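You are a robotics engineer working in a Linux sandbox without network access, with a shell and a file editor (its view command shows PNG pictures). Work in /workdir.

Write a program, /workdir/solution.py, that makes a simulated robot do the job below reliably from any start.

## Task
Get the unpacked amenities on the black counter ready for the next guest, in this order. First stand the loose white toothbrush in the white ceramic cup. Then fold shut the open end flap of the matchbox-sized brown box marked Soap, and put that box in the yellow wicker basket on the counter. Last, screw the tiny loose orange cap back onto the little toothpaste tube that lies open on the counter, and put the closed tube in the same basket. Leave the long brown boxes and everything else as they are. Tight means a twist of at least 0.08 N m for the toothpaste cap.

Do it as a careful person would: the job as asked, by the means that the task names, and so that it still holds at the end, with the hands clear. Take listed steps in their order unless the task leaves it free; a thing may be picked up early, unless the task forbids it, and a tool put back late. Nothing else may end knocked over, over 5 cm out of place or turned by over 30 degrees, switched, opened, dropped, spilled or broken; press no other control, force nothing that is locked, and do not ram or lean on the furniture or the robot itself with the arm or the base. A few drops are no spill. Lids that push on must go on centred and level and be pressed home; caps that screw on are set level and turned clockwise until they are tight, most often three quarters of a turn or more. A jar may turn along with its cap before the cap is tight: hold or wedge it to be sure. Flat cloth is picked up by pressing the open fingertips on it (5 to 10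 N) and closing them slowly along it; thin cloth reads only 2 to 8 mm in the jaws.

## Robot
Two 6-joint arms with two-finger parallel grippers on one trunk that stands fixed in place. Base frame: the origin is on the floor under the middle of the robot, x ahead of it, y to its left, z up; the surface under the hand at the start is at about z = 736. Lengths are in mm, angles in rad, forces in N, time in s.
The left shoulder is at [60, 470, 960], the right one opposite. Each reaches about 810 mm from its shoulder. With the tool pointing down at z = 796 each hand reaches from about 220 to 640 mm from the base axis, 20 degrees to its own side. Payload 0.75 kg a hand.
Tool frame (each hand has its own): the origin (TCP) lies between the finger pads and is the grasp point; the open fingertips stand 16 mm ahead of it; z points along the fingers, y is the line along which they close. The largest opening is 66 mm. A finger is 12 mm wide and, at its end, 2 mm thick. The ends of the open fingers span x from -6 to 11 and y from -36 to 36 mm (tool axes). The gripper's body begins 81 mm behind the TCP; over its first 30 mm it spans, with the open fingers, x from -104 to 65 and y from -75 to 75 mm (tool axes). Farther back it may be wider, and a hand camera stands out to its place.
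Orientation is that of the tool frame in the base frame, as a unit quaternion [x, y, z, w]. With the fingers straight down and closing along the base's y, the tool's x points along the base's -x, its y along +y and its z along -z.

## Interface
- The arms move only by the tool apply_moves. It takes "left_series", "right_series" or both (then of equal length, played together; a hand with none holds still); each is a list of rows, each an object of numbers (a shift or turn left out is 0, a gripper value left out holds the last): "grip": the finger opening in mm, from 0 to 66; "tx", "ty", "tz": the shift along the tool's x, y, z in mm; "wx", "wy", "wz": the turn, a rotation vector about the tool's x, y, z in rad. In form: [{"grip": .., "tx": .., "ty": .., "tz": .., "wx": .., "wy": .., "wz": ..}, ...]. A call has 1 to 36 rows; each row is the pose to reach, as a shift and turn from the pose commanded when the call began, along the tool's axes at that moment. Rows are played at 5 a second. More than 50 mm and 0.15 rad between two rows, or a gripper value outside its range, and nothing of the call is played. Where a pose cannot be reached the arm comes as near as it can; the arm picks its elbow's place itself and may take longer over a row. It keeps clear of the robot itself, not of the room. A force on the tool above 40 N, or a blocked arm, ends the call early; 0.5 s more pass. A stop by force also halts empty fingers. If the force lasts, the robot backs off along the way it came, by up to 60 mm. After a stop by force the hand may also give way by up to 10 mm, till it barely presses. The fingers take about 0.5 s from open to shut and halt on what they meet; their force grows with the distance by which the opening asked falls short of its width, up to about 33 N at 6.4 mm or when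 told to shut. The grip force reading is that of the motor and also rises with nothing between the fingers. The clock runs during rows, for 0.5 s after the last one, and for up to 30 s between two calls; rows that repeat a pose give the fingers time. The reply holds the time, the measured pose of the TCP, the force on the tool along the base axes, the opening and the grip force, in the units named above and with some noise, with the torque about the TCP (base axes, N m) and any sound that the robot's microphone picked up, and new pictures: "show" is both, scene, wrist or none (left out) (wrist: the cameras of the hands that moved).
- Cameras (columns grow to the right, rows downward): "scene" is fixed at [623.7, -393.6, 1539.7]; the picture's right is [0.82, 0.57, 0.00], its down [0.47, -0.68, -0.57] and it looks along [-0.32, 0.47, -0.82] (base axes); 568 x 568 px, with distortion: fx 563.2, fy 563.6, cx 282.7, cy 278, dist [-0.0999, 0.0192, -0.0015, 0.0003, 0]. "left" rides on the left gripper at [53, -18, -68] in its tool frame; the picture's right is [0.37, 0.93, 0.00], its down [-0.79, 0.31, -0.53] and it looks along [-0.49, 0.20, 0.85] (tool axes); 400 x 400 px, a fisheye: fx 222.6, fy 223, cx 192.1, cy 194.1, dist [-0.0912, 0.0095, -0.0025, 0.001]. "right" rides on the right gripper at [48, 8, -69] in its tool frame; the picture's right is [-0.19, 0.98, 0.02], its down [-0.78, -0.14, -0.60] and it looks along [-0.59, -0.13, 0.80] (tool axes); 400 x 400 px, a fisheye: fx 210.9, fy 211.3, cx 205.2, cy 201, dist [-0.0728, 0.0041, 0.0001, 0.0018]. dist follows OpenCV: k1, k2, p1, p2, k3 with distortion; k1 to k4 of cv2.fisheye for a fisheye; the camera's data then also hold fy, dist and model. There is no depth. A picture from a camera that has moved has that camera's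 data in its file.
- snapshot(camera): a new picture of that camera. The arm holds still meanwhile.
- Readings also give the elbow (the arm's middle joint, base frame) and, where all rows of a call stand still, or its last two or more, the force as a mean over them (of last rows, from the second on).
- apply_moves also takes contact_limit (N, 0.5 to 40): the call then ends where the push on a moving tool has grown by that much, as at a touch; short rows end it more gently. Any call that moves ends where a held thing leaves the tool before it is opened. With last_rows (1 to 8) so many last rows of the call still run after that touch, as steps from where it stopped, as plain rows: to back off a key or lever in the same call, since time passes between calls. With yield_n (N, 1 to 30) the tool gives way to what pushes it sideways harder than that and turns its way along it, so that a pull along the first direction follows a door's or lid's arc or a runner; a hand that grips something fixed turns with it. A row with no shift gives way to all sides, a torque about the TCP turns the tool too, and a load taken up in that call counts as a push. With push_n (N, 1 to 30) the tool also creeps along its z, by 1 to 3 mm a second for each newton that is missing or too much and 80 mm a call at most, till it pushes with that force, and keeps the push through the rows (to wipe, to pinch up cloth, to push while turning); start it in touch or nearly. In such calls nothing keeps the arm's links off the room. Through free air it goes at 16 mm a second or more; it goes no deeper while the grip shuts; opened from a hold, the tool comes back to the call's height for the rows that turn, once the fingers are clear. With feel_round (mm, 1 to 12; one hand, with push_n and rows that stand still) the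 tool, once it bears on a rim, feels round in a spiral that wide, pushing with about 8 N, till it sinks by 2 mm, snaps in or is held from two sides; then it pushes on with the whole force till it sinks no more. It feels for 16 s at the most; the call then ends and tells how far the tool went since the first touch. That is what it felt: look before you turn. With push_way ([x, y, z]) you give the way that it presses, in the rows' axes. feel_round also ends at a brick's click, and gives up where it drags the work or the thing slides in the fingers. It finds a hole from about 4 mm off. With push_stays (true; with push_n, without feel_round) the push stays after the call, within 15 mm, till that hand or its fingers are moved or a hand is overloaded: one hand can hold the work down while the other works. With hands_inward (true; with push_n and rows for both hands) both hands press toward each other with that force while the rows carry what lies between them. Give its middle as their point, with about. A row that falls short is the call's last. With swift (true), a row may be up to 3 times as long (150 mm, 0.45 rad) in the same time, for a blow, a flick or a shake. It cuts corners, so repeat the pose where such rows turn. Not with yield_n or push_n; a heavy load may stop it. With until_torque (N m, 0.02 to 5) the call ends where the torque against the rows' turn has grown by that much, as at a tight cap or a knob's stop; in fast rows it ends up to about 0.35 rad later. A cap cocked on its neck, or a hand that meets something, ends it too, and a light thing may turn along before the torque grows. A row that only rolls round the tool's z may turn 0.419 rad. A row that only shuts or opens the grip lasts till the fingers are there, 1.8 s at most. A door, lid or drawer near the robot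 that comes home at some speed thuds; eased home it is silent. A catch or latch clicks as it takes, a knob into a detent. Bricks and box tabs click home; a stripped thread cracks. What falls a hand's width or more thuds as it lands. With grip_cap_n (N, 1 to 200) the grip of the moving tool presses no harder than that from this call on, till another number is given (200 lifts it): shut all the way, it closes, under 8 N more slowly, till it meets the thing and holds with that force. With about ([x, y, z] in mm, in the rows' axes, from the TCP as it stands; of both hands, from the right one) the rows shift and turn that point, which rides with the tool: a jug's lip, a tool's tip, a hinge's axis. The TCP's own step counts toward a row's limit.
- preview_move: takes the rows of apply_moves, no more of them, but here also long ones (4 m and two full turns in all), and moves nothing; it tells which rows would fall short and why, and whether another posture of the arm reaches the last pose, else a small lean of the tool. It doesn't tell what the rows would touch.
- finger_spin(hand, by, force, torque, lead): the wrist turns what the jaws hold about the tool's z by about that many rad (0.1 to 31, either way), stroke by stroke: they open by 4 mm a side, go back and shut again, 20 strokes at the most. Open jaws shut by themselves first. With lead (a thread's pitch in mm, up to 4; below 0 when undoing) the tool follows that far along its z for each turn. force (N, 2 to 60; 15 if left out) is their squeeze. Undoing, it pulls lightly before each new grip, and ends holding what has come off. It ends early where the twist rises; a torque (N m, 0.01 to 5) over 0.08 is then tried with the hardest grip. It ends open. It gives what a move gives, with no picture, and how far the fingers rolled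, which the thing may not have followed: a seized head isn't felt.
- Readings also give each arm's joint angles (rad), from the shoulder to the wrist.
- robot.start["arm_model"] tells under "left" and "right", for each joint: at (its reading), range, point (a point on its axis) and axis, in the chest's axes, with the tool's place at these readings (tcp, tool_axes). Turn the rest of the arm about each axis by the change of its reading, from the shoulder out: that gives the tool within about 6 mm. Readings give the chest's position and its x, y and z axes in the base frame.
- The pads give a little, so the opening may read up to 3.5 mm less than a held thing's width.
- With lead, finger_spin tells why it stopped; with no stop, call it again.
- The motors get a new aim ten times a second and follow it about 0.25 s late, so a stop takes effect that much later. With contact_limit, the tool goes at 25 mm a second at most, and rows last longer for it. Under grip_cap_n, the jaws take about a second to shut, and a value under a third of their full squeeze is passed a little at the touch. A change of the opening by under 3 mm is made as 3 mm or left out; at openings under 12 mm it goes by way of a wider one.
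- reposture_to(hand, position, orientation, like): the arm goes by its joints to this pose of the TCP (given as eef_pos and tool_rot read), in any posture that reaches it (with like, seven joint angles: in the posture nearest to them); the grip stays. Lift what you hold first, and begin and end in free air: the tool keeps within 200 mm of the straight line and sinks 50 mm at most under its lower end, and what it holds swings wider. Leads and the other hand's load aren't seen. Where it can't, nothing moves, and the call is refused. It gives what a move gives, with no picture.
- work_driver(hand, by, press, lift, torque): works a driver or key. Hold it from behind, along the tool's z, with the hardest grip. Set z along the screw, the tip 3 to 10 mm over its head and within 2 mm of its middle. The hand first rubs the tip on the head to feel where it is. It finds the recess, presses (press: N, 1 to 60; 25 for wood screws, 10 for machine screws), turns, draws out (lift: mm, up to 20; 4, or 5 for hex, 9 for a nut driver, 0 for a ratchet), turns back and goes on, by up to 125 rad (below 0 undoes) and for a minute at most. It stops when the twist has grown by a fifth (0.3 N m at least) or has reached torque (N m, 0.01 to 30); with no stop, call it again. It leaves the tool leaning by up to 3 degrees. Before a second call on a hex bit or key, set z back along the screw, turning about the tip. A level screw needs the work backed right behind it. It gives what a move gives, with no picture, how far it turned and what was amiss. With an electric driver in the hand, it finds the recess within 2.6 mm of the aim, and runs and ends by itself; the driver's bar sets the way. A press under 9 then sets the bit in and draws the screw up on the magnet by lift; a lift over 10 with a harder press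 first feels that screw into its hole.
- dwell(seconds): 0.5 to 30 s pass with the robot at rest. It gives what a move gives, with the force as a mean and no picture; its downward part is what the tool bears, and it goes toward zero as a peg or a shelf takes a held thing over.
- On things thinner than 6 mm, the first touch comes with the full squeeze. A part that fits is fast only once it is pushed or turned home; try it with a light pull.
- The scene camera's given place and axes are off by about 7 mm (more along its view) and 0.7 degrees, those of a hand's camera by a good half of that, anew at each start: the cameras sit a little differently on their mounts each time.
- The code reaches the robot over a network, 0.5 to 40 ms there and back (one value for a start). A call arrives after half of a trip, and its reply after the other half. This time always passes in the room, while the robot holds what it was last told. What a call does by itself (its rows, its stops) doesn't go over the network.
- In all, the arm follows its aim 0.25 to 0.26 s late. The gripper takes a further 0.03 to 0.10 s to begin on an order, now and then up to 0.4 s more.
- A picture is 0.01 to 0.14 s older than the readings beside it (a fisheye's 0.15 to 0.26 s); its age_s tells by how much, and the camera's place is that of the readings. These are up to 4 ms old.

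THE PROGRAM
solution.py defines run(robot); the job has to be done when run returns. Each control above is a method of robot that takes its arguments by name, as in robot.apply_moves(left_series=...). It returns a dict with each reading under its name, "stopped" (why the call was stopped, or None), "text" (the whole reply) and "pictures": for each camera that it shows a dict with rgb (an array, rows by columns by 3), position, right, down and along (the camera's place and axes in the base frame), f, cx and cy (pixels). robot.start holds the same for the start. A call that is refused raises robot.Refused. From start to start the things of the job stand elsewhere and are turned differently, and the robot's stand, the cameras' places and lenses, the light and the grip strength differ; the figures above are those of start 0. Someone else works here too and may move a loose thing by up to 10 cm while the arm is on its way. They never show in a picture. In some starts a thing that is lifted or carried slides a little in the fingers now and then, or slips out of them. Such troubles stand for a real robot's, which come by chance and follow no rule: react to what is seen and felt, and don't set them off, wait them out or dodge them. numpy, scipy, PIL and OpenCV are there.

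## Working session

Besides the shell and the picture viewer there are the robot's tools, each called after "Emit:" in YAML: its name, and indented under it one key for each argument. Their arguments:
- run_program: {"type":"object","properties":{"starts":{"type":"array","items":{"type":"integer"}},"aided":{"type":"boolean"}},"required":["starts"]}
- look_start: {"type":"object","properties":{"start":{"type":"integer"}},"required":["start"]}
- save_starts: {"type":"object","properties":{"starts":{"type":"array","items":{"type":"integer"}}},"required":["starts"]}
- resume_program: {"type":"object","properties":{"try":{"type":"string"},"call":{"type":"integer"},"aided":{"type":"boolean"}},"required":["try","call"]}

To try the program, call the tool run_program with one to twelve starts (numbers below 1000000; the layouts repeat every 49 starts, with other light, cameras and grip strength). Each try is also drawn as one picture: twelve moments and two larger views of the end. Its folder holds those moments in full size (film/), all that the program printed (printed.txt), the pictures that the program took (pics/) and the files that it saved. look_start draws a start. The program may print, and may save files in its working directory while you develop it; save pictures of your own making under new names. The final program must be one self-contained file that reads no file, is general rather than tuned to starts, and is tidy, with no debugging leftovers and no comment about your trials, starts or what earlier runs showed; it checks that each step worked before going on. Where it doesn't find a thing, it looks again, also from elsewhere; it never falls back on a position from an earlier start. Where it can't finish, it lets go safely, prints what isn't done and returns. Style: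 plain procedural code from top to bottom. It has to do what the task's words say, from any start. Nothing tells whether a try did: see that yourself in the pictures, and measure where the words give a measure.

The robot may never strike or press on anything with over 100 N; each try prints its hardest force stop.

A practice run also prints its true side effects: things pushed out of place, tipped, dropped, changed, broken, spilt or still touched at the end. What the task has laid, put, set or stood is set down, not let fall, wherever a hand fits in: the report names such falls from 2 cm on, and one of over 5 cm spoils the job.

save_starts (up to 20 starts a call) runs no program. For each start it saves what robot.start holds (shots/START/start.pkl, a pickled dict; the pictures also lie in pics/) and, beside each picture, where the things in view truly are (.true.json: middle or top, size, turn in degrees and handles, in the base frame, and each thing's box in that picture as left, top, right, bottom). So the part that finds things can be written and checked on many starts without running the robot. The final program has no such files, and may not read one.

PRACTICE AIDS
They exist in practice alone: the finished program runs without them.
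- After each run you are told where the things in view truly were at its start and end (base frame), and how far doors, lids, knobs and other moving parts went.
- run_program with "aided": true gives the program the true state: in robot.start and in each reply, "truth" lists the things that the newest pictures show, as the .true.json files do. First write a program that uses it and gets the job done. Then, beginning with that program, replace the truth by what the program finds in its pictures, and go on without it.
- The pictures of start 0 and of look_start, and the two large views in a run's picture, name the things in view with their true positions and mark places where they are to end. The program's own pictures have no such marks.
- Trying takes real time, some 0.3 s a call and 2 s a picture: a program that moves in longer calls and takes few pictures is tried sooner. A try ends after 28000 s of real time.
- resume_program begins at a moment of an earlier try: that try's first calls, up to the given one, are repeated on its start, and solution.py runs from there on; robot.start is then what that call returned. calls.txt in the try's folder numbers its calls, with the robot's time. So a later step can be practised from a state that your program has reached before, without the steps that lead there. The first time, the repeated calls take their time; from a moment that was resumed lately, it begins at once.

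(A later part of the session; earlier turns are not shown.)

Emit:
run_program:
  starts: [36,37,38,39,40,41,42,43,44,45,46,47]

```text
start 36: the program ran to its end; ended at 436 s after 208 calls; force stops 0; side effects: none; picture: runs/059_start36/film.png
truly, at the start (base frame, mm): toothbrush middle [423.0, -142.0, 751.0], turned -6.0 degrees; toothbrush cup top [588.0, -182.0, 751.0], turned -82.0 degrees; right end flap middle [357.0, 147.0, 769.0], turned to 155.9 degrees (shut 0.0, open 165.0); soap box middle [351.0, 176.0, 753.0], turned -78.0 degrees; counter basket middle [552.0, 78.0, 780.0], turned 41.0 degrees; toothpaste tube middle [372.0, -29.0, 751.0], turned 1.0 degrees; left end flap middle [346.0, 201.0, 752.0], turned to -0.0 degrees (shut 0.0, open 165.0); toothpaste cap middle [333.0, -38.0, 750.0], turned -129.0 degrees; shampoo bottle cap middle [625.0, 235.0, 813.0], turned -52.0 degrees; toothbrush cup middle [588.0, -182.0, 795.0], turned -82.0 degrees; body wash bottle cap middle [620.0, 317.0, 813.0], turned -42.0 degrees; lotion bottle cap middle [605.0, 373.0, 813.0], turned -17.0 degrees; small shampoo bottle middle [625.0, 235.0, 781.0], turned -52.0 degrees; small body wash bottle middle [620.0, 317.0, 781.0], turned -42.0 degrees; small lotion bottle middle [605.0, 373.0, 781.0], turned -17.0 degrees; left end flap middle [671.0, -103.0, 750.0], turned to -0.0 degrees (shut 0.0, open 165.0)
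truly, at the end (base frame, mm): toothbrush middle [603.0, -181.0, 830.0], turned 5.0 degrees; toothbrush cup top [588.0, -182.0, 751.0], turned -82.0 degrees; right end flap middle [515.0, 78.0, 759.0], turned to -0.0 degrees (shut 0.0, open 165.0); soap box middle [533.0, 96.0, 760.0], turned -136.0 degrees; counter basket middle [552.0, 78.0, 780.0], turned 41.0 degrees; toothpaste tube middle [539.0, 51.0, 759.0], turned 74.0 degrees; toothbrush cup middle [588.0, -182.0, 795.0], turned -82.0 degrees; shampoo bottle cap middle [625.0, 235.0, 813.0], turned -52.0 degrees; left end flap middle [551.0, 114.0, 759.0], turned to -0.0 degrees (shut 0.0, open 165.0); body wash bottle cap middle [620.0, 317.0, 813.0], turned -42.0 degrees; lotion bottle cap middle [605.0, 373.0, 813.0], turned -17.0 degrees; small shampoo bottle middle [625.0, 235.0, 781.0], turned -52.0 degrees; small body wash bottle middle [620.0, 317.0, 781.0], turned -42.0 degrees; small lotion bottle middle [605.0, 373.0, 781.0], turned -17.0 degrees; small steel bin middle [612.0, -426.0, 837.0], turned -89.0 degrees; toothpaste cap middle [570.0, 43.0, 759.0], turned -106.0 degrees
truly, parts that move: right end flap turns from 0 (shut) to 165 (open) degrees: 155.9 at the start, -0 to 155.9 on the way, -0 at the end; left end flap turns from 0 (shut) to 165 (open) degrees: -0 at the start, -0 to -0 on the way, -0 at the end; left end flap turns from 0 (shut) to 165 (open) degrees: -0 at the start, -0 to -0 on the way, -0 at the end; left end flap turns from 0 (shut) to 165 (open) degrees: -0 at the start, -0 to -0 on the way, -0 at the end; right end flap turns from 0 (shut) to 165 (open) degrees: 155.9 at the start, 155.9 to 155.9 on the way, 155.9 at the end; right end flap turns from 0 (shut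) to 165 (open) degrees: -0 at the start, -0 to -0 on the way, -0 at the end; spray bottle trigger turns from 0 (shut) to 20 (open) degrees: -0 at the start, -0 to -0 on the way, -0 at the end; left end flap turns from 0 (shut) to 165 (open) degrees: -0 at the start, -0 to -0 on the way, -0 at the end
The toothbrush stands in the cup; the shut soap box and the closed tube lie in the basket.

start 37: the program ran to its end; ended at 479 s after 220 calls; force stops 0; side effects: none; picture: runs/059_start37/film.png
truly, at the start (base frame, mm): toothbrush middle [371.0, -150.0, 737.0], turned 16.0 degrees; toothbrush cup top [623.0, -158.0, 737.0], turned -93.0 degrees; right end flap middle [389.0, 132.0, 751.0], turned to 122.1 degrees (shut 0.0, open 165.0); soap box middle [395.0, 165.0, 739.0], turned -101.0 degrees; counter basket middle [606.0, 43.0, 766.0], turned -174.0 degrees; toothpaste tube middle [417.0, -27.0, 737.0], turned 2.0 degrees; toothpaste cap middle [384.0, -59.0, 736.0], turned -79.0 degrees; shampoo bottle cap middle [652.0, 250.0, 799.0], turned -25.0 degrees; small shampoo bottle middle [652.0, 250.0, 767.0], turned -25.0 degrees; body wash bottle cap middle [676.0, 315.0, 799.0], turned -113.0 degrees; lotion bottle cap middle [662.0, 380.0, 799.0], turned -96.0 degrees; small body wash bottle middle [676.0, 315.0, 767.0], turned -113.0 degrees; small lotion bottle middle [662.0, 380.0, 767.0], turned -96.0 degrees
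truly, at the end (base frame, mm): toothbrush middle [638.0, -156.0, 817.0], turned 3.0 degrees; toothbrush cup top [623.0, -158.0, 737.0], turned -93.0 degrees; soap box middle [575.0, 52.0, 746.0], turned 73.0 degrees; counter basket middle [606.0, 43.0, 766.0], turned -174.0 degrees; toothpaste tube middle [628.0, 28.0, 745.0], turned 166.0 degrees; shampoo bottle cap middle [652.0, 250.0, 799.0], turned -25.0 degrees; toothbrush cup middle [623.0, -158.0, 781.0], turned -93.0 degrees; small shampoo bottle middle [652.0, 250.0, 767.0], turned -25.0 degrees; left end flap middle [568.0, 28.0, 745.0], turned to -0.0 degrees (shut 0.0, open 165.0); body wash bottle cap middle [676.0, 315.0, 799.0], turned -113.0 degrees; lotion bottle cap middle [662.0, 380.0, 799.0], turned -96.0 degrees; small steel bin middle [623.0, -457.0, 811.0], turned -131.0 degrees; top drawer middle [474.0, -270.0, 591.0], slid to 0.0 (shut 0.0, open 380.0); toothpaste cap middle [597.0, 35.0, 744.0], turned 87.0 degrees; small body wash bottle middle [676.0, 315.0, 767.0], turned -113.0 degrees
truly, parts that move: right end flap turns from 0 (shut) to 165 (open) degrees: 122.1 at the start, -0 to 122.1 on the way, -0 at the end; left end flap turns from 0 (shut) to 165 (open) degrees: -0 at the start, -0 to -0 on the way, -0 at the end; right end flap turns from 0 (shut) to 165 (open) degrees: 122.1 at the start, 122.1 to 122.1 on the way, 122.1 at the end; right end flap turns from 0 (shut) to 165 (open) degrees: -0 at the start, -0 to -0 on the way, -0 at the end; left end flap turns from 0 (shut) to 165 (open) degrees: -0 at the start, -0 to -0 on the way, -0 at the end; left end flap turns from 0 (shut) to 165 (open) degrees: -0 at the start, -0 to -0 on the way, -0 at the end; spray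 bottle trigger turns from 0 (shut) to 20 (open) degrees: -0 at the start, -0 to -0 on the way, -0 at the end; right cabinet door turns from 0 (shut) to 100 (open) degrees: 0 at the start, 0 to 0 on the way, 0 at the end
The toothbrush stands in the cup; the shut soap box and the closed tube lie in the basket.

start 38: the program ran to its end; ended at 472 s after 221 calls; force stops 0; side effects: none; picture: runs/059_start38/film.png
truly, at the start (base frame, mm): toothbrush middle [460.0, -147.0, 750.0], turned 157.0 degrees; toothbrush cup top [624.0, -214.0, 750.0], turned -108.0 degrees; right end flap middle [400.0, 93.0, 764.0], turned to 120.1 degrees (shut 0.0, open 165.0); soap box middle [391.0, 125.0, 752.0], turned -74.0 degrees; counter basket middle [602.0, 11.0, 779.0], turned -87.0 degrees; toothpaste tube middle [396.0, -65.0, 750.0], turned 2.0 degrees; toothpaste cap middle [360.0, -93.0, 749.0], turned -60.0 degrees; left end flap middle [384.0, 150.0, 752.0], turned to -0.0 degrees (shut 0.0, open 165.0); toothbrush cup middle [624.0, -214.0, 794.0], turned -108.0 degrees; shampoo bottle cap middle [660.0, 219.0, 812.0], turned -121.0 degrees; body wash bottle cap middle [648.0, 290.0, 812.0], turned -38.0 degrees; lotion bottle cap middle [629.0, 344.0, 812.0], turned -70.0 degrees; small shampoo bottle middle [660.0, 219.0, 780.0], turned -121.0 degrees; left end flap middle [701.0, -140.0, 749.0], turned to -0.0 degrees (shut 0.0, open 165.0)
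truly, at the end (base frame, mm): toothbrush middle [639.0, -217.0, 830.0], turned -8.0 degrees; toothbrush cup top [624.0, -214.0, 750.0], turned -108.0 degrees; soap box middle [590.0, 36.0, 759.0], turned -149.0 degrees; counter basket middle [602.0, 11.0, 779.0], turned -87.0 degrees; toothpaste tube middle [592.0, -22.0, 757.0], turned 132.0 degrees; lotion bottle cap middle [629.0, 344.0, 812.0], turned -70.0 degrees; toothbrush cup middle [624.0, -214.0, 794.0], turned -108.0 degrees; body wash bottle cap middle [648.0, 290.0, 812.0], turned -38.0 degrees; shampoo bottle cap middle [660.0, 219.0, 812.0], turned -121.0 degrees; small lotion bottle middle [629.0, 344.0, 780.0], turned -70.0 degrees; small body wash bottle middle [648.0, 290.0, 780.0], turned -38.0 degrees; small shampoo bottle middle [660.0, 219.0, 780.0], turned -121.0 degrees; left end flap middle [612.0, 50.0, 759.0], turned to -0.0 degrees (shut 0.0, open 165.0)
truly, parts that move: right end flap turns from 0 (shut) to 165 (open) degrees: 120.1 at the start, -0 to 120.1 on the way, -0 at the end; left end flap turns from 0 (shut) to 165 (open) degrees: -0 at the start, -0 to -0 on the way, -0 at the end; left end flap turns from 0 (shut) to 165 (open) degrees: -0 at the start, -0 to -0 on the way, -0 at the end; left end flap turns from 0 (shut) to 165 (open) degrees: -0 at the start, -0 to -0 on the way, -0 at the end; right end flap turns from 0 (shut) to 165 (open) degrees: 120.1 at the start, 120.1 to 120.1 on the way, 120.1 at the end; right end flap turns from 0 (shut) to 165 (open) degrees: -0 at the start, -0 to -0 on the way, -0 at the end; spray bottle trigger turns from 0 (shut) to 20 (open) degrees: -0 at the start, -0 to -0 on the way, -0 at the end; left end flap turns from 0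 (shut) to 165 (open) degrees: -0 at the start, -0 to -0 on the way, -0 at the end
The toothbrush stands in the cup; the shut soap box and the closed tube lie in the basket.

start 39: the program ran to its end; ended at 457 s after 223 calls; force stops 0; side effects: none; picture: runs/059_start39/film.png
truly, at the start (base frame, mm): toothbrush middle [462.0, -148.0, 736.0], turned -172.0 degrees; toothbrush cup top [604.0, -221.0, 736.0], turned -109.0 degrees; right end flap middle [367.0, 96.0, 750.0], turned to 123.3 degrees (shut 0.0, open 165.0); soap box middle [375.0, 128.0, 738.0], turned -105.0 degrees; counter basket middle [579.0, 16.0, 765.0], turned -109.0 degrees; toothpaste tube middle [389.0, -83.0, 736.0], turned 1.0 degrees; toothpaste cap middle [361.0, -113.0, 735.0], turned -36.0 degrees; toothbrush cup middle [604.0, -221.0, 780.0], turned -109.0 degrees; shampoo bottle cap middle [643.0, 181.0, 798.0], turned -123.0 degrees; comb box middle [692.0, -261.0, 735.0], turned 89.0 degrees; body wash bottle cap middle [646.0, 250.0, 798.0], turned -120.0 degrees; small shampoo bottle middle [643.0, 181.0, 766.0], turned -123.0 degrees; lotion bottle cap middle [635.0, 323.0, 798.0], turned -100.0 degrees; small body wash bottle middle [646.0, 250.0, 766.0], turned -120.0 degrees; small steel bin middle [624.0, -484.0, 819.0], turned -89.0 degrees
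truly, at the end (base frame, mm): toothbrush middle [619.0, -225.0, 815.0], turned -17.0 degrees; toothbrush cup top [604.0, -221.0, 736.0], turned -109.0 degrees; right end flap middle [556.0, 21.0, 744.0], turned to -0.0 degrees (shut 0.0, open 165.0); soap box middle [568.0, 43.0, 745.0], turned -119.0 degrees; counter basket middle [579.0, 16.0, 765.0], turned -109.0 degrees; toothpaste tube middle [568.0, -17.0, 743.0], turned 66.0 degrees; toothbrush cup middle [604.0, -221.0, 780.0], turned -109.0 degrees; lotion bottle cap middle [635.0, 323.0, 798.0], turned -100.0 degrees; body wash bottle cap middle [646.0, 250.0, 798.0], turned -120.0 degrees; shampoo bottle cap middle [643.0, 181.0, 798.0], turned -123.0 degrees; small lotion bottle middle [635.0, 323.0, 766.0], turned -100.0 degrees; small body wash bottle middle [646.0, 250.0, 766.0], turned -120.0 degrees; small shampoo bottle middle [643.0, 181.0, 766.0], turned -123.0 degrees; small steel bin middle [624.0, -484.0, 819.0], turned -89.0 degrees; toothpaste cap middle [596.0, -30.0, 743.0], turned 66.0 degrees
truly, parts that move: right end flap turns from 0 (shut) to 165 (open) degrees: 123.3 at the start, -0 to 123.3 on the way, -0 at the end; right end flap turns from 0 (shut) to 165 (open) degrees: 123.3 at the start, 123.3 to 123.3 on the way, 123.3 at the end; left end flap turns from 0 (shut) to 165 (open) degrees: -0 at the start, -0 to -0 on the way, -0 at the end; right end flap turns from 0 (shut) to 165 (open) degrees: -0 at the start, -0 to -0 on the way, -0 at the end; left end flap turns from 0 (shut) to 165 (open) degrees: -0 at the start, -0 to -0 on the way, -0 at the end; left end flap turns from 0 (shut) to 165 (open) degrees: -0 at the start, -0 to -0 on the way, -0 at the end; spray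 bottle trigger turns from 0 (shut) to 20 (open) degrees: -0 at the start, -0 to -0 on the way, -0 at the end; right end flap turns from 0 (shut) to 165 (open) degrees: -0 at the start, -0 to -0 on the way, -0 at the end
The toothbrush stands in the cup; the shut soap box and the closed tube lie in the basket.

start 40: the program ran to its end; ended at 523 s after 255 calls; force stops 0; side effects: none; picture: runs/059_start40/film.png
truly, at the start (base frame, mm): toothbrush middle [437.0, -206.0, 735.0], turned 23.0 degrees; toothbrush cup top [648.0, -206.0, 734.0], turned -70.0 degrees; right end flap middle [398.0, 94.0, 752.0], turned to 155.2 degrees (shut 0.0, open 165.0); soap box middle [400.0, 124.0, 736.0], turned -94.0 degrees; counter basket middle [556.0, -41.0, 763.0], turned 9.0 degrees; toothpaste tube middle [430.0, -87.0, 735.0], turned 4.0 degrees; shampoo bottle cap middle [660.0, 202.0, 796.0], turned -33.0 degrees; body wash bottle cap middle [671.0, 278.0, 796.0], turned -102.0 degrees; lotion bottle cap middle [644.0, 337.0, 796.0], turned -9.0 degrees; small shampoo bottle middle [660.0, 202.0, 764.0], turned -33.0 degrees; toothpaste cap middle [399.0, -97.0, 734.0], turned -41.0 degrees; small body wash bottle middle [671.0, 278.0, 764.0], turned -102.0 degrees; small lotion bottle middle [644.0, 337.0, 764.0], turned -9.0 degrees
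truly, at the end (base frame, mm): toothbrush middle [663.0, -206.0, 815.0], turned 2.0 degrees; toothbrush cup top [648.0, -206.0, 734.0], turned -70.0 degrees; right end flap middle [605.0, -36.0, 743.0], turned to -0.0 degrees (shut 0.0, open 165.0); soap box middle [592.0, -14.0, 743.0], turned -61.0 degrees; counter basket middle [620.0, -5.0, 763.0], turned 10.0 degrees; toothpaste tube middle [596.0, 43.0, 742.0], turned -107.0 degrees; lotion bottle cap middle [644.0, 337.0, 796.0], turned -9.0 degrees; shampoo bottle cap middle [660.0, 202.0, 796.0], turned -33.0 degrees; toothbrush cup middle [648.0, -206.0, 778.0], turned -70.0 degrees; body wash bottle cap middle [671.0, 278.0, 796.0], turned -102.0 degrees; small lotion bottle middle [644.0, 337.0, 764.0], turned -9.0 degrees; small shampoo bottle middle [660.0, 202.0, 764.0], turned -33.0 degrees; small body wash bottle middle [671.0, 278.0, 764.0], turned -102.0 degrees; left end flap middle [580.0, 8.0, 743.0], turned to -0.0 degrees (shut 0.0, open 165.0)
truly, parts that move: right end flap turns from 0 (shut) to 165 (open) degrees: 155.2 at the start, -0 to 155.2 on the way, -0 at the end; left end flap turns from 0 (shut) to 165 (open) degrees: -0 at the start, -0 to -0 on the way, -0 at the end; left end flap turns from 0 (shut) to 165 (open) degrees: -0 at the start, -0 to -0 on the way, -0 at the end; left end flap turns from 0 (shut) to 165 (open) degrees: -0 at the start, -0 to -0 on the way, -0 at the end; spray bottle trigger turns from 0 (shut) to 20 (open) degrees: -0 at the start, -0 to -0 on the way, -0 at the end; right cabinet door turns from 0 (shut) to 100 (open) degrees: 0 at the start, 0 to 0 on the way, 0 at the end; right end flap turns from 0 (shut) to 165 (open) degrees: -0 at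 the start, -0 to -0 on the way, -0 at the end; right end flap turns from 0 (shut) to 165 (open) degrees: -0 at the start, -0 to -0 on the way, -0 at the end
The toothbrush stands in the cup; the shut soap box and the closed tube lie in the basket.

start 41: the program ran to its end; ended at 476 s after 220 calls; force stops 0; side effects: none; picture: runs/059_start41/film.png
truly, at the start (base frame, mm): toothbrush middle [364.0, -133.0, 740.0], turned 179.0 degrees; toothbrush cup top [599.0, -192.0, 740.0], turned -76.0 degrees; right end flap middle [333.0, 116.0, 758.0], turned to 163.4 degrees (shut 0.0, open 165.0); soap box middle [338.0, 144.0, 742.0], turned -101.0 degrees; counter basket middle [554.0, 29.0, 769.0], turned -91.0 degrees; toothpaste tube middle [372.0, -64.0, 740.0], turned 4.0 degrees; left end flap middle [343.0, 169.0, 741.0], turned to -0.0 degrees (shut 0.0, open 165.0); toothpaste cap middle [338.0, -75.0, 739.0], turned -90.0 degrees; shampoo bottle cap middle [617.0, 233.0, 802.0], turned -117.0 degrees; body wash bottle cap middle [614.0, 298.0, 802.0], turned -84.0 degrees; lotion bottle cap middle [595.0, 355.0, 802.0], turned -103.0 degrees; small shampoo bottle middle [617.0, 233.0, 770.0], turned -117.0 degrees; small body wash bottle middle [614.0, 298.0, 770.0], turned -84.0 degrees; small lotion bottle middle [595.0, 355.0, 770.0], turned -103.0 degrees; toothbrush cup middle [599.0, -192.0, 784.0], turned -76.0 degrees
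truly, at the end (base frame, mm): toothbrush middle [614.0, -192.0, 820.0], turned 5.0 degrees; toothbrush cup top [599.0, -192.0, 740.0], turned -76.0 degrees; right end flap middle [567.0, 63.0, 748.0], turned to -0.0 degrees (shut 0.0, open 165.0); soap box middle [543.0, 56.0, 749.0], turned 16.0 degrees; counter basket middle [554.0, 29.0, 769.0], turned -91.0 degrees; toothpaste tube middle [542.0, -2.0, 747.0], turned 65.0 degrees; lotion bottle cap middle [595.0, 355.0, 802.0], turned -103.0 degrees; toothbrush cup middle [599.0, -192.0, 784.0], turned -76.0 degrees; body wash bottle cap middle [614.0, 298.0, 802.0], turned -84.0 degrees; shampoo bottle cap middle [617.0, 233.0, 802.0], turned -117.0 degrees; small steel bin middle [591.0, -419.0, 815.0], turned -102.0 degrees; left end flap middle [519.0, 49.0, 748.0], turned to -0.0 degrees (shut 0.0, open 165.0); small lotion bottle middle [595.0, 355.0, 770.0], turned -103.0 degrees; small body wash bottle middle [614.0, 298.0, 770.0], turned -84.0 degrees; small shampoo bottle middle [617.0, 233.0, 770.0], turned -117.0 degrees; toothpaste cap middle [571.0, -16.0, 747.0], turned 65.0 degrees
truly, parts that move: right end flap turns from 0 (shut) to 165 (open) degrees: 163.4 at the start, -0 to 163.4 on the way, -0 at the end; left end flap turns from 0 (shut) to 165 (open) degrees: -0 at the start, -0 to -0 on the way, -0 at the end; left end flap turns from 0 (shut) to 165 (open) degrees: -0 at the start, -0 to -0 on the way, -0 at the end; left end flap turns from 0 (shut) to 165 (open) degrees: -0 at the start, -0 to -0 on the way, -0 at the end; right end flap turns from 0 (shut) to 165 (open) degrees: 163.4 at the start, 163.4 to 163.4 on the way, 163.4 at the end; right end flap turns from 0 (shut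) to 165 (open) degrees: -0 at the start, -0 to -0 on the way, -0 at the end; spray bottle trigger turns from 0 (shut) to 20 (open) degrees: -0 at the start, -0 to -0 on the way, -0 at the end; left end flap turns from 0 (shut) to 165 (open) degrees: -0 at the start, -0 to -0 on the way, -0 at the end
The toothbrush stands in the cup; the shut soap box and the closed tube lie in the basket.

start 42: the program ran to its end; ended at 463 s after 222 calls; force stops 0; side effects: none; picture: runs/059_start42/film.png
truly, at the start (base frame, mm): toothbrush middle [405.0, -140.0, 735.0], turned 29.0 degrees; toothbrush cup top [616.0, -167.0, 735.0], turned -80.0 degrees; right end flap middle [380.0, 149.0, 753.0], turned to 151.4 degrees (shut 0.0, open 165.0); soap box middle [379.0, 179.0, 737.0], turned -89.0 degrees; counter basket middle [599.0, 69.0, 764.0], turned -171.0 degrees; toothpaste tube middle [399.0, -29.0, 736.0], turned 6.0 degrees; soap bar middle [379.0, 179.0, 736.0], turned -89.0 degrees; shampoo bottle cap middle [618.0, 265.0, 797.0], turned -114.0 degrees; toothpaste cap middle [360.0, -50.0, 735.0], turned -61.0 degrees; small shampoo bottle middle [618.0, 265.0, 765.0], turned -114.0 degrees; lotion bottle cap middle [601.0, 391.0, 797.0], turned -34.0 degrees; body wash bottle cap middle [646.0, 329.0, 797.0], turned -76.0 degrees; small lotion bottle middle [601.0, 391.0, 765.0], turned -34.0 degrees; small body wash bottle middle [646.0, 329.0, 765.0], turned -76.0 degrees
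truly, at the end (base frame, mm): toothbrush middle [632.0, -170.0, 817.0], turned 1.0 degrees; toothbrush cup top [616.0, -167.0, 735.0], turned -80.0 degrees; right end flap middle [562.0, 54.0, 744.0], turned to -0.0 degrees (shut 0.0, open 165.0); soap box middle [569.0, 78.0, 744.0], turned -105.0 degrees; counter basket middle [599.0, 69.0, 764.0], turned -171.0 degrees; toothpaste tube middle [614.0, 41.0, 743.0], turned 38.0 degrees; shampoo bottle cap middle [618.0, 265.0, 797.0], turned -114.0 degrees; lotion bottle cap middle [601.0, 391.0, 797.0], turned -34.0 degrees; toothbrush cup middle [616.0, -167.0, 779.0], turned -80.0 degrees; small shampoo bottle middle [618.0, 265.0, 765.0], turned -114.0 degrees; small lotion bottle middle [601.0, 391.0, 765.0], turned -34.0 degrees; body wash bottle cap middle [646.0, 329.0, 797.0], turned -76.0 degrees; small body wash bottle middle [646.0, 329.0, 765.0], turned -76.0 degrees
truly, parts that move: right end flap turns from 0 (shut) to 165 (open) degrees: 151.4 at the start, -0 to 151.4 on the way, -0 at the end; left end flap turns from 0 (shut) to 165 (open) degrees: -0 at the start, -0 to -0 on the way, -0 at the end; right end flap turns from 0 (shut) to 165 (open) degrees: 151.4 at the start, 151.4 to 151.4 on the way, 151.4 at the end; right end flap turns from 0 (shut) to 165 (open) degrees: -0 at the start, -0 to -0 on the way, -0 at the end; spray bottle trigger turns from 0 (shut) to 20 (open) degrees: -0 at the start, -0 to -0 on the way, -0 at the end; right cabinet door turns from 0 (shut) to 100 (open) degrees: 0 at the start, 0 to 0 on the way, 0 at the end; right end flap turns from 0 (shut) to 165 (open) degrees: -0 at the start, -0 to -0 on the way, -0 at the end; right end flap turns from 0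 (shut) to 165 (open) degrees: -0 at the start, -0 to -0 on the way, -0 at the end
The toothbrush stands in the cup; the shut soap box and the closed tube lie in the basket.

start 43: the program ran to its end; ended at 413 s after 147 calls; force stops 0; side effects: none; picture: runs/059_start43/film.png
truly, at the start (base frame, mm): toothbrush middle [348.0, -266.0, 746.0], turned -147.0 degrees; toothbrush cup top [549.0, -301.0, 746.0], turned -76.0 degrees; right end flap middle [351.0, 31.0, 764.0], turned to 149.9 degrees (shut 0.0, open 165.0); soap box middle [361.0, 59.0, 748.0], turned -109.0 degrees; counter basket middle [499.0, -30.0, 775.0], turned 88.0 degrees; toothpaste tube middle [355.0, -133.0, 747.0], turned -4.0 degrees; left end flap middle [369.0, 83.0, 748.0], turned to -0.0 degrees (shut 0.0, open 165.0); toothpaste cap middle [317.0, -147.0, 746.0], turned -47.0 degrees; toothbrush cup middle [549.0, -301.0, 790.0], turned -76.0 degrees; shampoo bottle cap middle [619.0, 128.0, 808.0], turned -37.0 degrees; small shampoo bottle middle [619.0, 128.0, 776.0], turned -37.0 degrees; body wash bottle cap middle [644.0, 177.0, 808.0], turned -123.0 degrees; small body wash bottle middle [644.0, 177.0, 776.0], turned -123.0 degrees; comb box middle [642.0, -330.0, 746.0], turned 84.0 degrees; lotion bottle cap middle [642.0, 264.0, 808.0], turned -50.0 degrees; small steel bin middle [580.0, -540.0, 822.0], turned -67.0 degrees
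truly, at the end (base frame, mm): toothbrush middle [564.0, -303.0, 826.0], turned -5.0 degrees; toothbrush cup top [549.0, -301.0, 746.0], turned -76.0 degrees; right end flap middle [472.0, -114.0, 755.0], turned to -0.0 degrees (shut 0.0, open 165.0); soap box middle [490.0, -96.0, 755.0], turned -135.0 degrees; counter basket middle [472.0, -117.0, 775.0], turned 86.0 degrees; toothpaste tube middle [355.0, -133.0, 747.0], turned -4.0 degrees; toothpaste cap middle [317.0, -147.0, 746.0], turned -47.0 degrees; toothbrush cup middle [549.0, -301.0, 790.0], turned -76.0 degrees; left end flap middle [508.0, -78.0, 755.0], turned to -0.0 degrees (shut 0.0, open 165.0); lotion bottle cap middle [642.0, 264.0, 808.0], turned -50.0 degrees; shampoo bottle cap middle [619.0, 128.0, 808.0], turned -37.0 degrees; body wash bottle cap middle [644.0, 177.0, 808.0], turned -123.0 degrees; small lotion bottle middle [642.0, 264.0, 776.0], turned -50.0 degrees; small shampoo bottle middle [619.0, 128.0, 776.0], turned -37.0 degrees; small body wash bottle middle [644.0, 177.0, 776.0], turned -123.0 degrees; comb box middle [642.0, -330.0, 746.0], turned 84.0 degrees
truly, parts that move: right end flap turns from 0 (shut) to 165 (open) degrees: 149.9 at the start, -0 to 149.9 on the way, -0 at the end; left end flap turns from 0 (shut) to 165 (open) degrees: -0 at the start, -0 to -0 on the way, -0 at the end; right end flap turns from 0 (shut) to 165 (open) degrees: 149.9 at the start, 149.9 to 149.9 on the way, 149.9 at the end; left end flap turns from 0 (shut) to 165 (open) degrees: -0 at the start, -0 to -0 on the way, -0 at the end; left end flap turns from 0 (shut) to 165 (open) degrees: -0 at the start, -0 to -0 on the way, -0 at the end; right end flap turns from 0 (shut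) to 165 (open) degrees: -0 at the start, -0 to -0 on the way, -0 at the end; spray bottle trigger turns from 0 (shut) to 20 (open) degrees: -0 at the start, -0 to -0 on the way, -0 at the end; left end flap turns from 0 (shut) to 165 (open) degrees: -0 at the start, -0 to -0 on the way, -0 at the end
Trouble: no hand can get at the tube
Trouble: no hand can get at the tube
Trouble: no hand can get at the tube
Trouble: no hand can get at the tube
Not done: screwing the cap on the tube; putting the tube in the basket

start 44: the program ran to its end; ended at 529 s after 246 calls; force stops 0; side effects: none; picture: runs/059_start44/film.png
truly, at the start (base frame, mm): toothbrush middle [464.0, -209.0, 747.0], turned 95.0 degrees; toothbrush cup top [609.0, -253.0, 747.0], turned -94.0 degrees; right end flap middle [417.0, 100.0, 764.0], turned to 153.1 degrees (shut 0.0, open 165.0); soap box middle [413.0, 129.0, 749.0], turned -83.0 degrees; counter basket middle [612.0, -18.0, 776.0], turned -12.0 degrees; toothpaste tube middle [408.0, -73.0, 747.0], turned -7.0 degrees; toothpaste cap middle [365.0, -79.0, 746.0], turned -136.0 degrees; left end flap middle [410.0, 154.0, 748.0], turned to -0.0 degrees (shut 0.0, open 165.0); toothbrush cup middle [609.0, -253.0, 791.0], turned -94.0 degrees; top drawer middle [426.0, -322.0, 601.0], slid to 0.0 (shut 0.0, open 380.0)
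truly, at the end (base frame, mm): toothbrush middle [625.0, -253.0, 826.0], turned -2.0 degrees; toothbrush cup top [609.0, -253.0, 747.0], turned -94.0 degrees; soap box middle [622.0, -48.0, 756.0], turned -120.0 degrees; counter basket middle [612.0, -18.0, 776.0], turned -12.0 degrees; toothpaste tube middle [574.0, -5.0, 754.0], turned -38.0 degrees; toothbrush cup middle [609.0, -253.0, 791.0], turned -94.0 degrees; toothpaste cap middle [554.0, -30.0, 754.0], turned -38.0 degrees; small steel bin middle [587.0, -500.0, 820.0], turned -97.0 degrees; top drawer middle [426.0, -322.0, 601.0], slid to 0.0 (shut 0.0, open 380.0); shampoo bottle cap middle [686.0, 161.0, 809.0], turned -147.0 degrees
truly, parts that move: right end flap turns from 0 (shut) to 165 (open) degrees: 153.1 at the start, -0 to 153.1 on the way, -0 at the end; left end flap turns from 0 (shut) to 165 (open) degrees: -0 at the start, -0 to -0 on the way, -0 at the end; top drawer slides from 0 (shut) to 380 (open) mm: 0 at the start, 0 to 0 on the way, 0 at the end; left end flap turns from 0 (shut) to 165 (open) degrees: -0 at the start, -0 to -0 on the way, -0 at the end; left end flap turns from 0 (shut) to 165 (open) degrees: -0 at the start, -0 to -0 on the way, -0 at the end; right end flap turns from 0 (shut) to 165 (open) degrees: 153.1 at the start, 153.1 to 153.1 on the way, 153.1 at the end; right end flap turns from 0 (shut) to 165 (open) degrees: -0 at the start, -0 to -0 on the way, -0 at the end; spray bottle trigger turns from 0 (shut) to 20 (open) degrees: -0 at the start, -0 to -0 on the way, -0 at the end
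The toothbrush stands in the cup; the shut soap box and the closed tube lie in the basket.

start 45: the program ran to its end; ended at 473 s after 231 calls; force stops 0; side effects: none; picture: runs/059_start45/film.png
truly, at the start (base frame, mm): toothbrush middle [467.0, -169.0, 735.0], turned 22.0 degrees; toothbrush cup top [626.0, -199.0, 735.0], turned -71.0 degrees; right end flap middle [394.0, 106.0, 751.0], turned to 137.4 degrees (shut 0.0, open 165.0); soap box middle [388.0, 137.0, 737.0], turned -80.0 degrees; counter basket middle [568.0, 36.0, 764.0], turned 173.0 degrees; toothpaste tube middle [408.0, -63.0, 736.0], turned 5.0 degrees; toothpaste cap middle [368.0, -84.0, 735.0], turned -93.0 degrees; toothbrush cup middle [626.0, -199.0, 779.0], turned -71.0 degrees; shampoo bottle cap middle [656.0, 225.0, 797.0], turned -102.0 degrees; body wash bottle cap middle [650.0, 284.0, 797.0], turned -62.0 degrees
truly, at the end (base frame, mm): toothbrush middle [641.0, -201.0, 815.0], turned -6.0 degrees; toothbrush cup top [626.0, -199.0, 735.0], turned -71.0 degrees; right end flap middle [534.0, 18.0, 744.0], turned to -0.0 degrees (shut 0.0, open 165.0); soap box middle [540.0, 43.0, 744.0], turned -105.0 degrees; counter basket middle [568.0, 36.0, 764.0], turned 173.0 degrees; toothpaste tube middle [604.0, 33.0, 743.0], turned -117.0 degrees; toothbrush cup middle [626.0, -199.0, 779.0], turned -71.0 degrees; lotion bottle cap middle [632.0, 354.0, 797.0], turned -84.0 degrees; body wash bottle cap middle [650.0, 284.0, 797.0], turned -62.0 degrees; shampoo bottle cap middle [656.0, 225.0, 797.0], turned -102.0 degrees; small lotion bottle middle [632.0, 354.0, 765.0], turned -84.0 degrees; small body wash bottle middle [650.0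, 284.0, 765.0], turned -62.0 degrees; toothpaste cap middle [575.0, 48.0, 743.0], turned -117.0 degrees; small shampoo bottle middle [656.0, 225.0, 765.0], turned -102.0 degrees; top drawer middle [476.0, -302.0, 589.0], slid to 0.0 (shut 0.0, open 380.0)
truly, parts that move: right end flap turns from 0 (shut) to 165 (open) degrees: 137.4 at the start, -0 to 137.4 on the way, -0 at the end; left end flap turns from 0 (shut) to 165 (open) degrees: -0 at the start, -0 to -0 on the way, -0 at the end; left end flap turns from 0 (shut) to 165 (open) degrees: -0 at the start, -0 to -0 on the way, -0 at the end; left end flap turns from 0 (shut) to 165 (open) degrees: -0 at the start, -0 to -0 on the way, -0 at the end; top drawer slides from 0 (shut) to 380 (open) mm: 0 at the start, 0 to 0 on the way, 0 at the end; spray bottle trigger turns from 0 (shut) to 20 (open) degrees: -0 at the start, -0 to -0 on the way, -0 at the end; right cabinet door turns from 0 (shut) to 100 (open) degrees: 0 at the start, 0 to 0 on the way, 0 at the end; right end flap turns from 0 (shut) to 165 (open) degrees: -0 at the start, -0 to -0 on the way, -0 at the end
The toothbrush stands in the cup; the shut soap box and the closed tube lie in the basket.

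start 46: the program ran to its end; ended at 386 s after 179 calls; force stops 0; side effects: none; picture: runs/059_start46/film.png
truly, at the start (base frame, mm): toothbrush middle [417.0, -164.0, 746.0], turned 97.0 degrees; toothbrush cup top [584.0, -149.0, 746.0], turned -102.0 degrees; right end flap middle [343.0, 143.0, 764.0], turned to 159.8 degrees (shut 0.0, open 165.0); soap box middle [331.0, 169.0, 748.0], turned -65.0 degrees; counter basket middle [527.0, 103.0, 775.0], turned -175.0 degrees; toothpaste tube middle [354.0, -28.0, 746.0], turned 6.0 degrees; toothpaste cap middle [314.0, -52.0, 745.0], turned -102.0 degrees; toothbrush cup middle [584.0, -149.0, 790.0], turned -102.0 degrees; shampoo bottle cap middle [579.0, 256.0, 808.0], turned -64.0 degrees; body wash bottle cap middle [585.0, 323.0, 808.0], turned -29.0 degrees; small shampoo bottle middle [579.0, 256.0, 776.0], turned -64.0 degrees; comb box middle [669.0, -174.0, 745.0], turned 92.0 degrees
truly, at the end (base frame, mm): toothbrush middle [600.0, -149.0, 826.0], turned 6.0 degrees; toothbrush cup top [584.0, -149.0, 746.0], turned -102.0 degrees; right end flap middle [498.0, 85.0, 754.0], turned to -0.0 degrees (shut 0.0, open 165.0); soap box middle [498.0, 110.0, 755.0], turned -90.0 degrees; counter basket middle [527.0, 103.0, 775.0], turned -175.0 degrees; toothpaste tube middle [553.0, 109.0, 753.0], turned 21.0 degrees; left end flap middle [498.0, 135.0, 754.0], turned to -0.0 degrees (shut 0.0, open 165.0); shampoo bottle cap middle [579.0, 256.0, 808.0], turned -64.0 degrees; body wash bottle cap middle [585.0, 323.0, 808.0], turned -29.0 degrees; small shampoo bottle middle [579.0, 256.0, 776.0], turned -64.0 degrees; lotion bottle cap middle [573.0,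 395.0, 808.0], turned -12.0 degrees; toothbrush cup middle [584.0, -149.0, 790.0], turned -102.0 degrees; small body wash bottle middle [585.0, 323.0, 776.0], turned -29.0 degrees; small lotion bottle middle [573.0, 395.0, 776.0], turned -12.0 degrees; toothpaste cap middle [564.0, 81.0, 753.0], turned 21.0 degrees; small steel bin middle [624.0, -408.0, 821.0], turned -84.0 degrees
truly, parts that move: right end flap turns from 0 (shut) to 165 (open) degrees: 159.8 at the start, -0 to 159.8 on the way, -0 at the end; left end flap turns from 0 (shut) to 165 (open) degrees: -0 at the start, -0 to -0 on the way, -0 at the end; right end flap turns from 0 (shut) to 165 (open) degrees: 159.8 at the start, 159.8 to 159.8 on the way, 159.8 at the end; right end flap turns from 0 (shut) to 165 (open) degrees: -0 at the start, -0 to -0 on the way, -0 at the end; left end flap turns from 0 (shut) to 165 (open) degrees: -0 at the start, -0 to -0 on the way, -0 at the end; left end flap turns from 0 (shut) to 165 (open) degrees: -0 at the start, -0 to -0 on the way, -0 at the end; left end flap turns from 0 (shut) to 165 (open) degrees: -0 at the start, -0 to -0 on the way, -0 at the end; right end flap turns from 0 (shut) to 165 (open) degrees: -0 at the start, -0 to -0 on the way, -0 at the end
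The toothbrush stands in the cup; the shut soap box and the closed tube lie in the basket.

start 47: the program ran to its end; ended at 451 s after 215 calls; force stops 0; side effects: none; picture: runs/059_start47/film.png
truly, at the start (base frame, mm): toothbrush middle [445.0, -155.0, 752.0], turned -87.0 degrees; toothbrush cup top [621.0, -182.0, 752.0], turned -93.0 degrees; right end flap middle [359.0, 111.0, 766.0], turned to 121.8 degrees (shut 0.0, open 165.0); soap box middle [356.0, 144.0, 754.0], turned -85.0 degrees; counter basket middle [610.0, 40.0, 781.0], turned -162.0 degrees; toothpaste tube middle [391.0, -59.0, 752.0], turned 5.0 degrees; toothpaste cap middle [361.0, -88.0, 751.0], turned -78.0 degrees; shampoo bottle cap middle [640.0, 233.0, 814.0], turned -132.0 degrees; body wash bottle cap middle [627.0, 285.0, 814.0], turned -60.0 degrees; small shampoo bottle middle [640.0, 233.0, 782.0], turned -132.0 degrees; small body wash bottle middle [627.0, 285.0, 782.0], turned -60.0 degrees; lotion bottle cap middle [617.0, 373.0, 814.0], turned -12.0 degrees; small lotion bottle middle [617.0, 373.0, 782.0], turned -12.0 degrees
truly, at the end (base frame, mm): toothbrush middle [635.0, -189.0, 832.0], turned -32.0 degrees; toothbrush cup top [621.0, -182.0, 752.0], turned -93.0 degrees; soap box middle [600.0, 8.0, 761.0], turned 46.0 degrees; counter basket middle [609.0, 40.0, 781.0], turned -162.0 degrees; toothpaste tube middle [599.0, 68.0, 759.0], turned -89.0 degrees; body wash bottle cap middle [627.0, 285.0, 814.0], turned -60.0 degrees; toothbrush cup middle [621.0, -182.0, 796.0], turned -93.0 degrees; lotion bottle cap middle [617.0, 373.0, 814.0], turned -12.0 degrees; shampoo bottle cap middle [640.0, 233.0, 814.0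], turned -132.0 degrees; small body wash bottle middle [627.0, 285.0, 782.0], turned -60.0 degrees; toothpaste cap middle [569.0, 68.0, 759.0], turned -89.0 degrees; small lotion bottle middle [617.0, 373.0, 782.0], turned -12.0 degrees; small shampoo bottle middle [640.0, 233.0, 782.0], turned -132.0 degrees; left end flap middle [582.0, -10.0, 760.0], turned to -0.0 degrees (shut 0.0, open 165.0); small steel bin middle [656.0, -441.0, 839.0], turned -85.0 degrees
truly, parts that move: right end flap turns from 0 (shut) to 165 (open) degrees: 121.8 at the start, -0 to 121.8 on the way, -0 at the end; right end flap turns from 0 (shut) to 165 (open) degrees: 121.8 at the start, 121.8 to 121.8 on the way, 121.8 at the end; right end flap turns from 0 (shut) to 165 (open) degrees: -0 at the start, -0 to -0 on the way, -0 at the end; left end flap turns from 0 (shut) to 165 (open) degrees: -0 at the start, -0 to -0 on the way, -0 at the end; left end flap turns from 0 (shut) to 165 (open) degrees: -0 at the start, -0 to -0 on the way, -0 at the end; left end flap turns from 0 (shut) to 165 (open) degrees: -0 at the start, -0 to -0 on the way, -0 at the end; spray bottle trigger turns from 0 (shut) to 20 (open) degrees: -0 at the start, -0 to -0 on the way, -0 at the end; right end flap turns from 0 (shut) to 165 (open) degrees: -0 at the start, -0 to -0 on the way, -0 at the end
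The toothbrush stands in the cup; the shut soap box and the closed tube lie in the basket.
```

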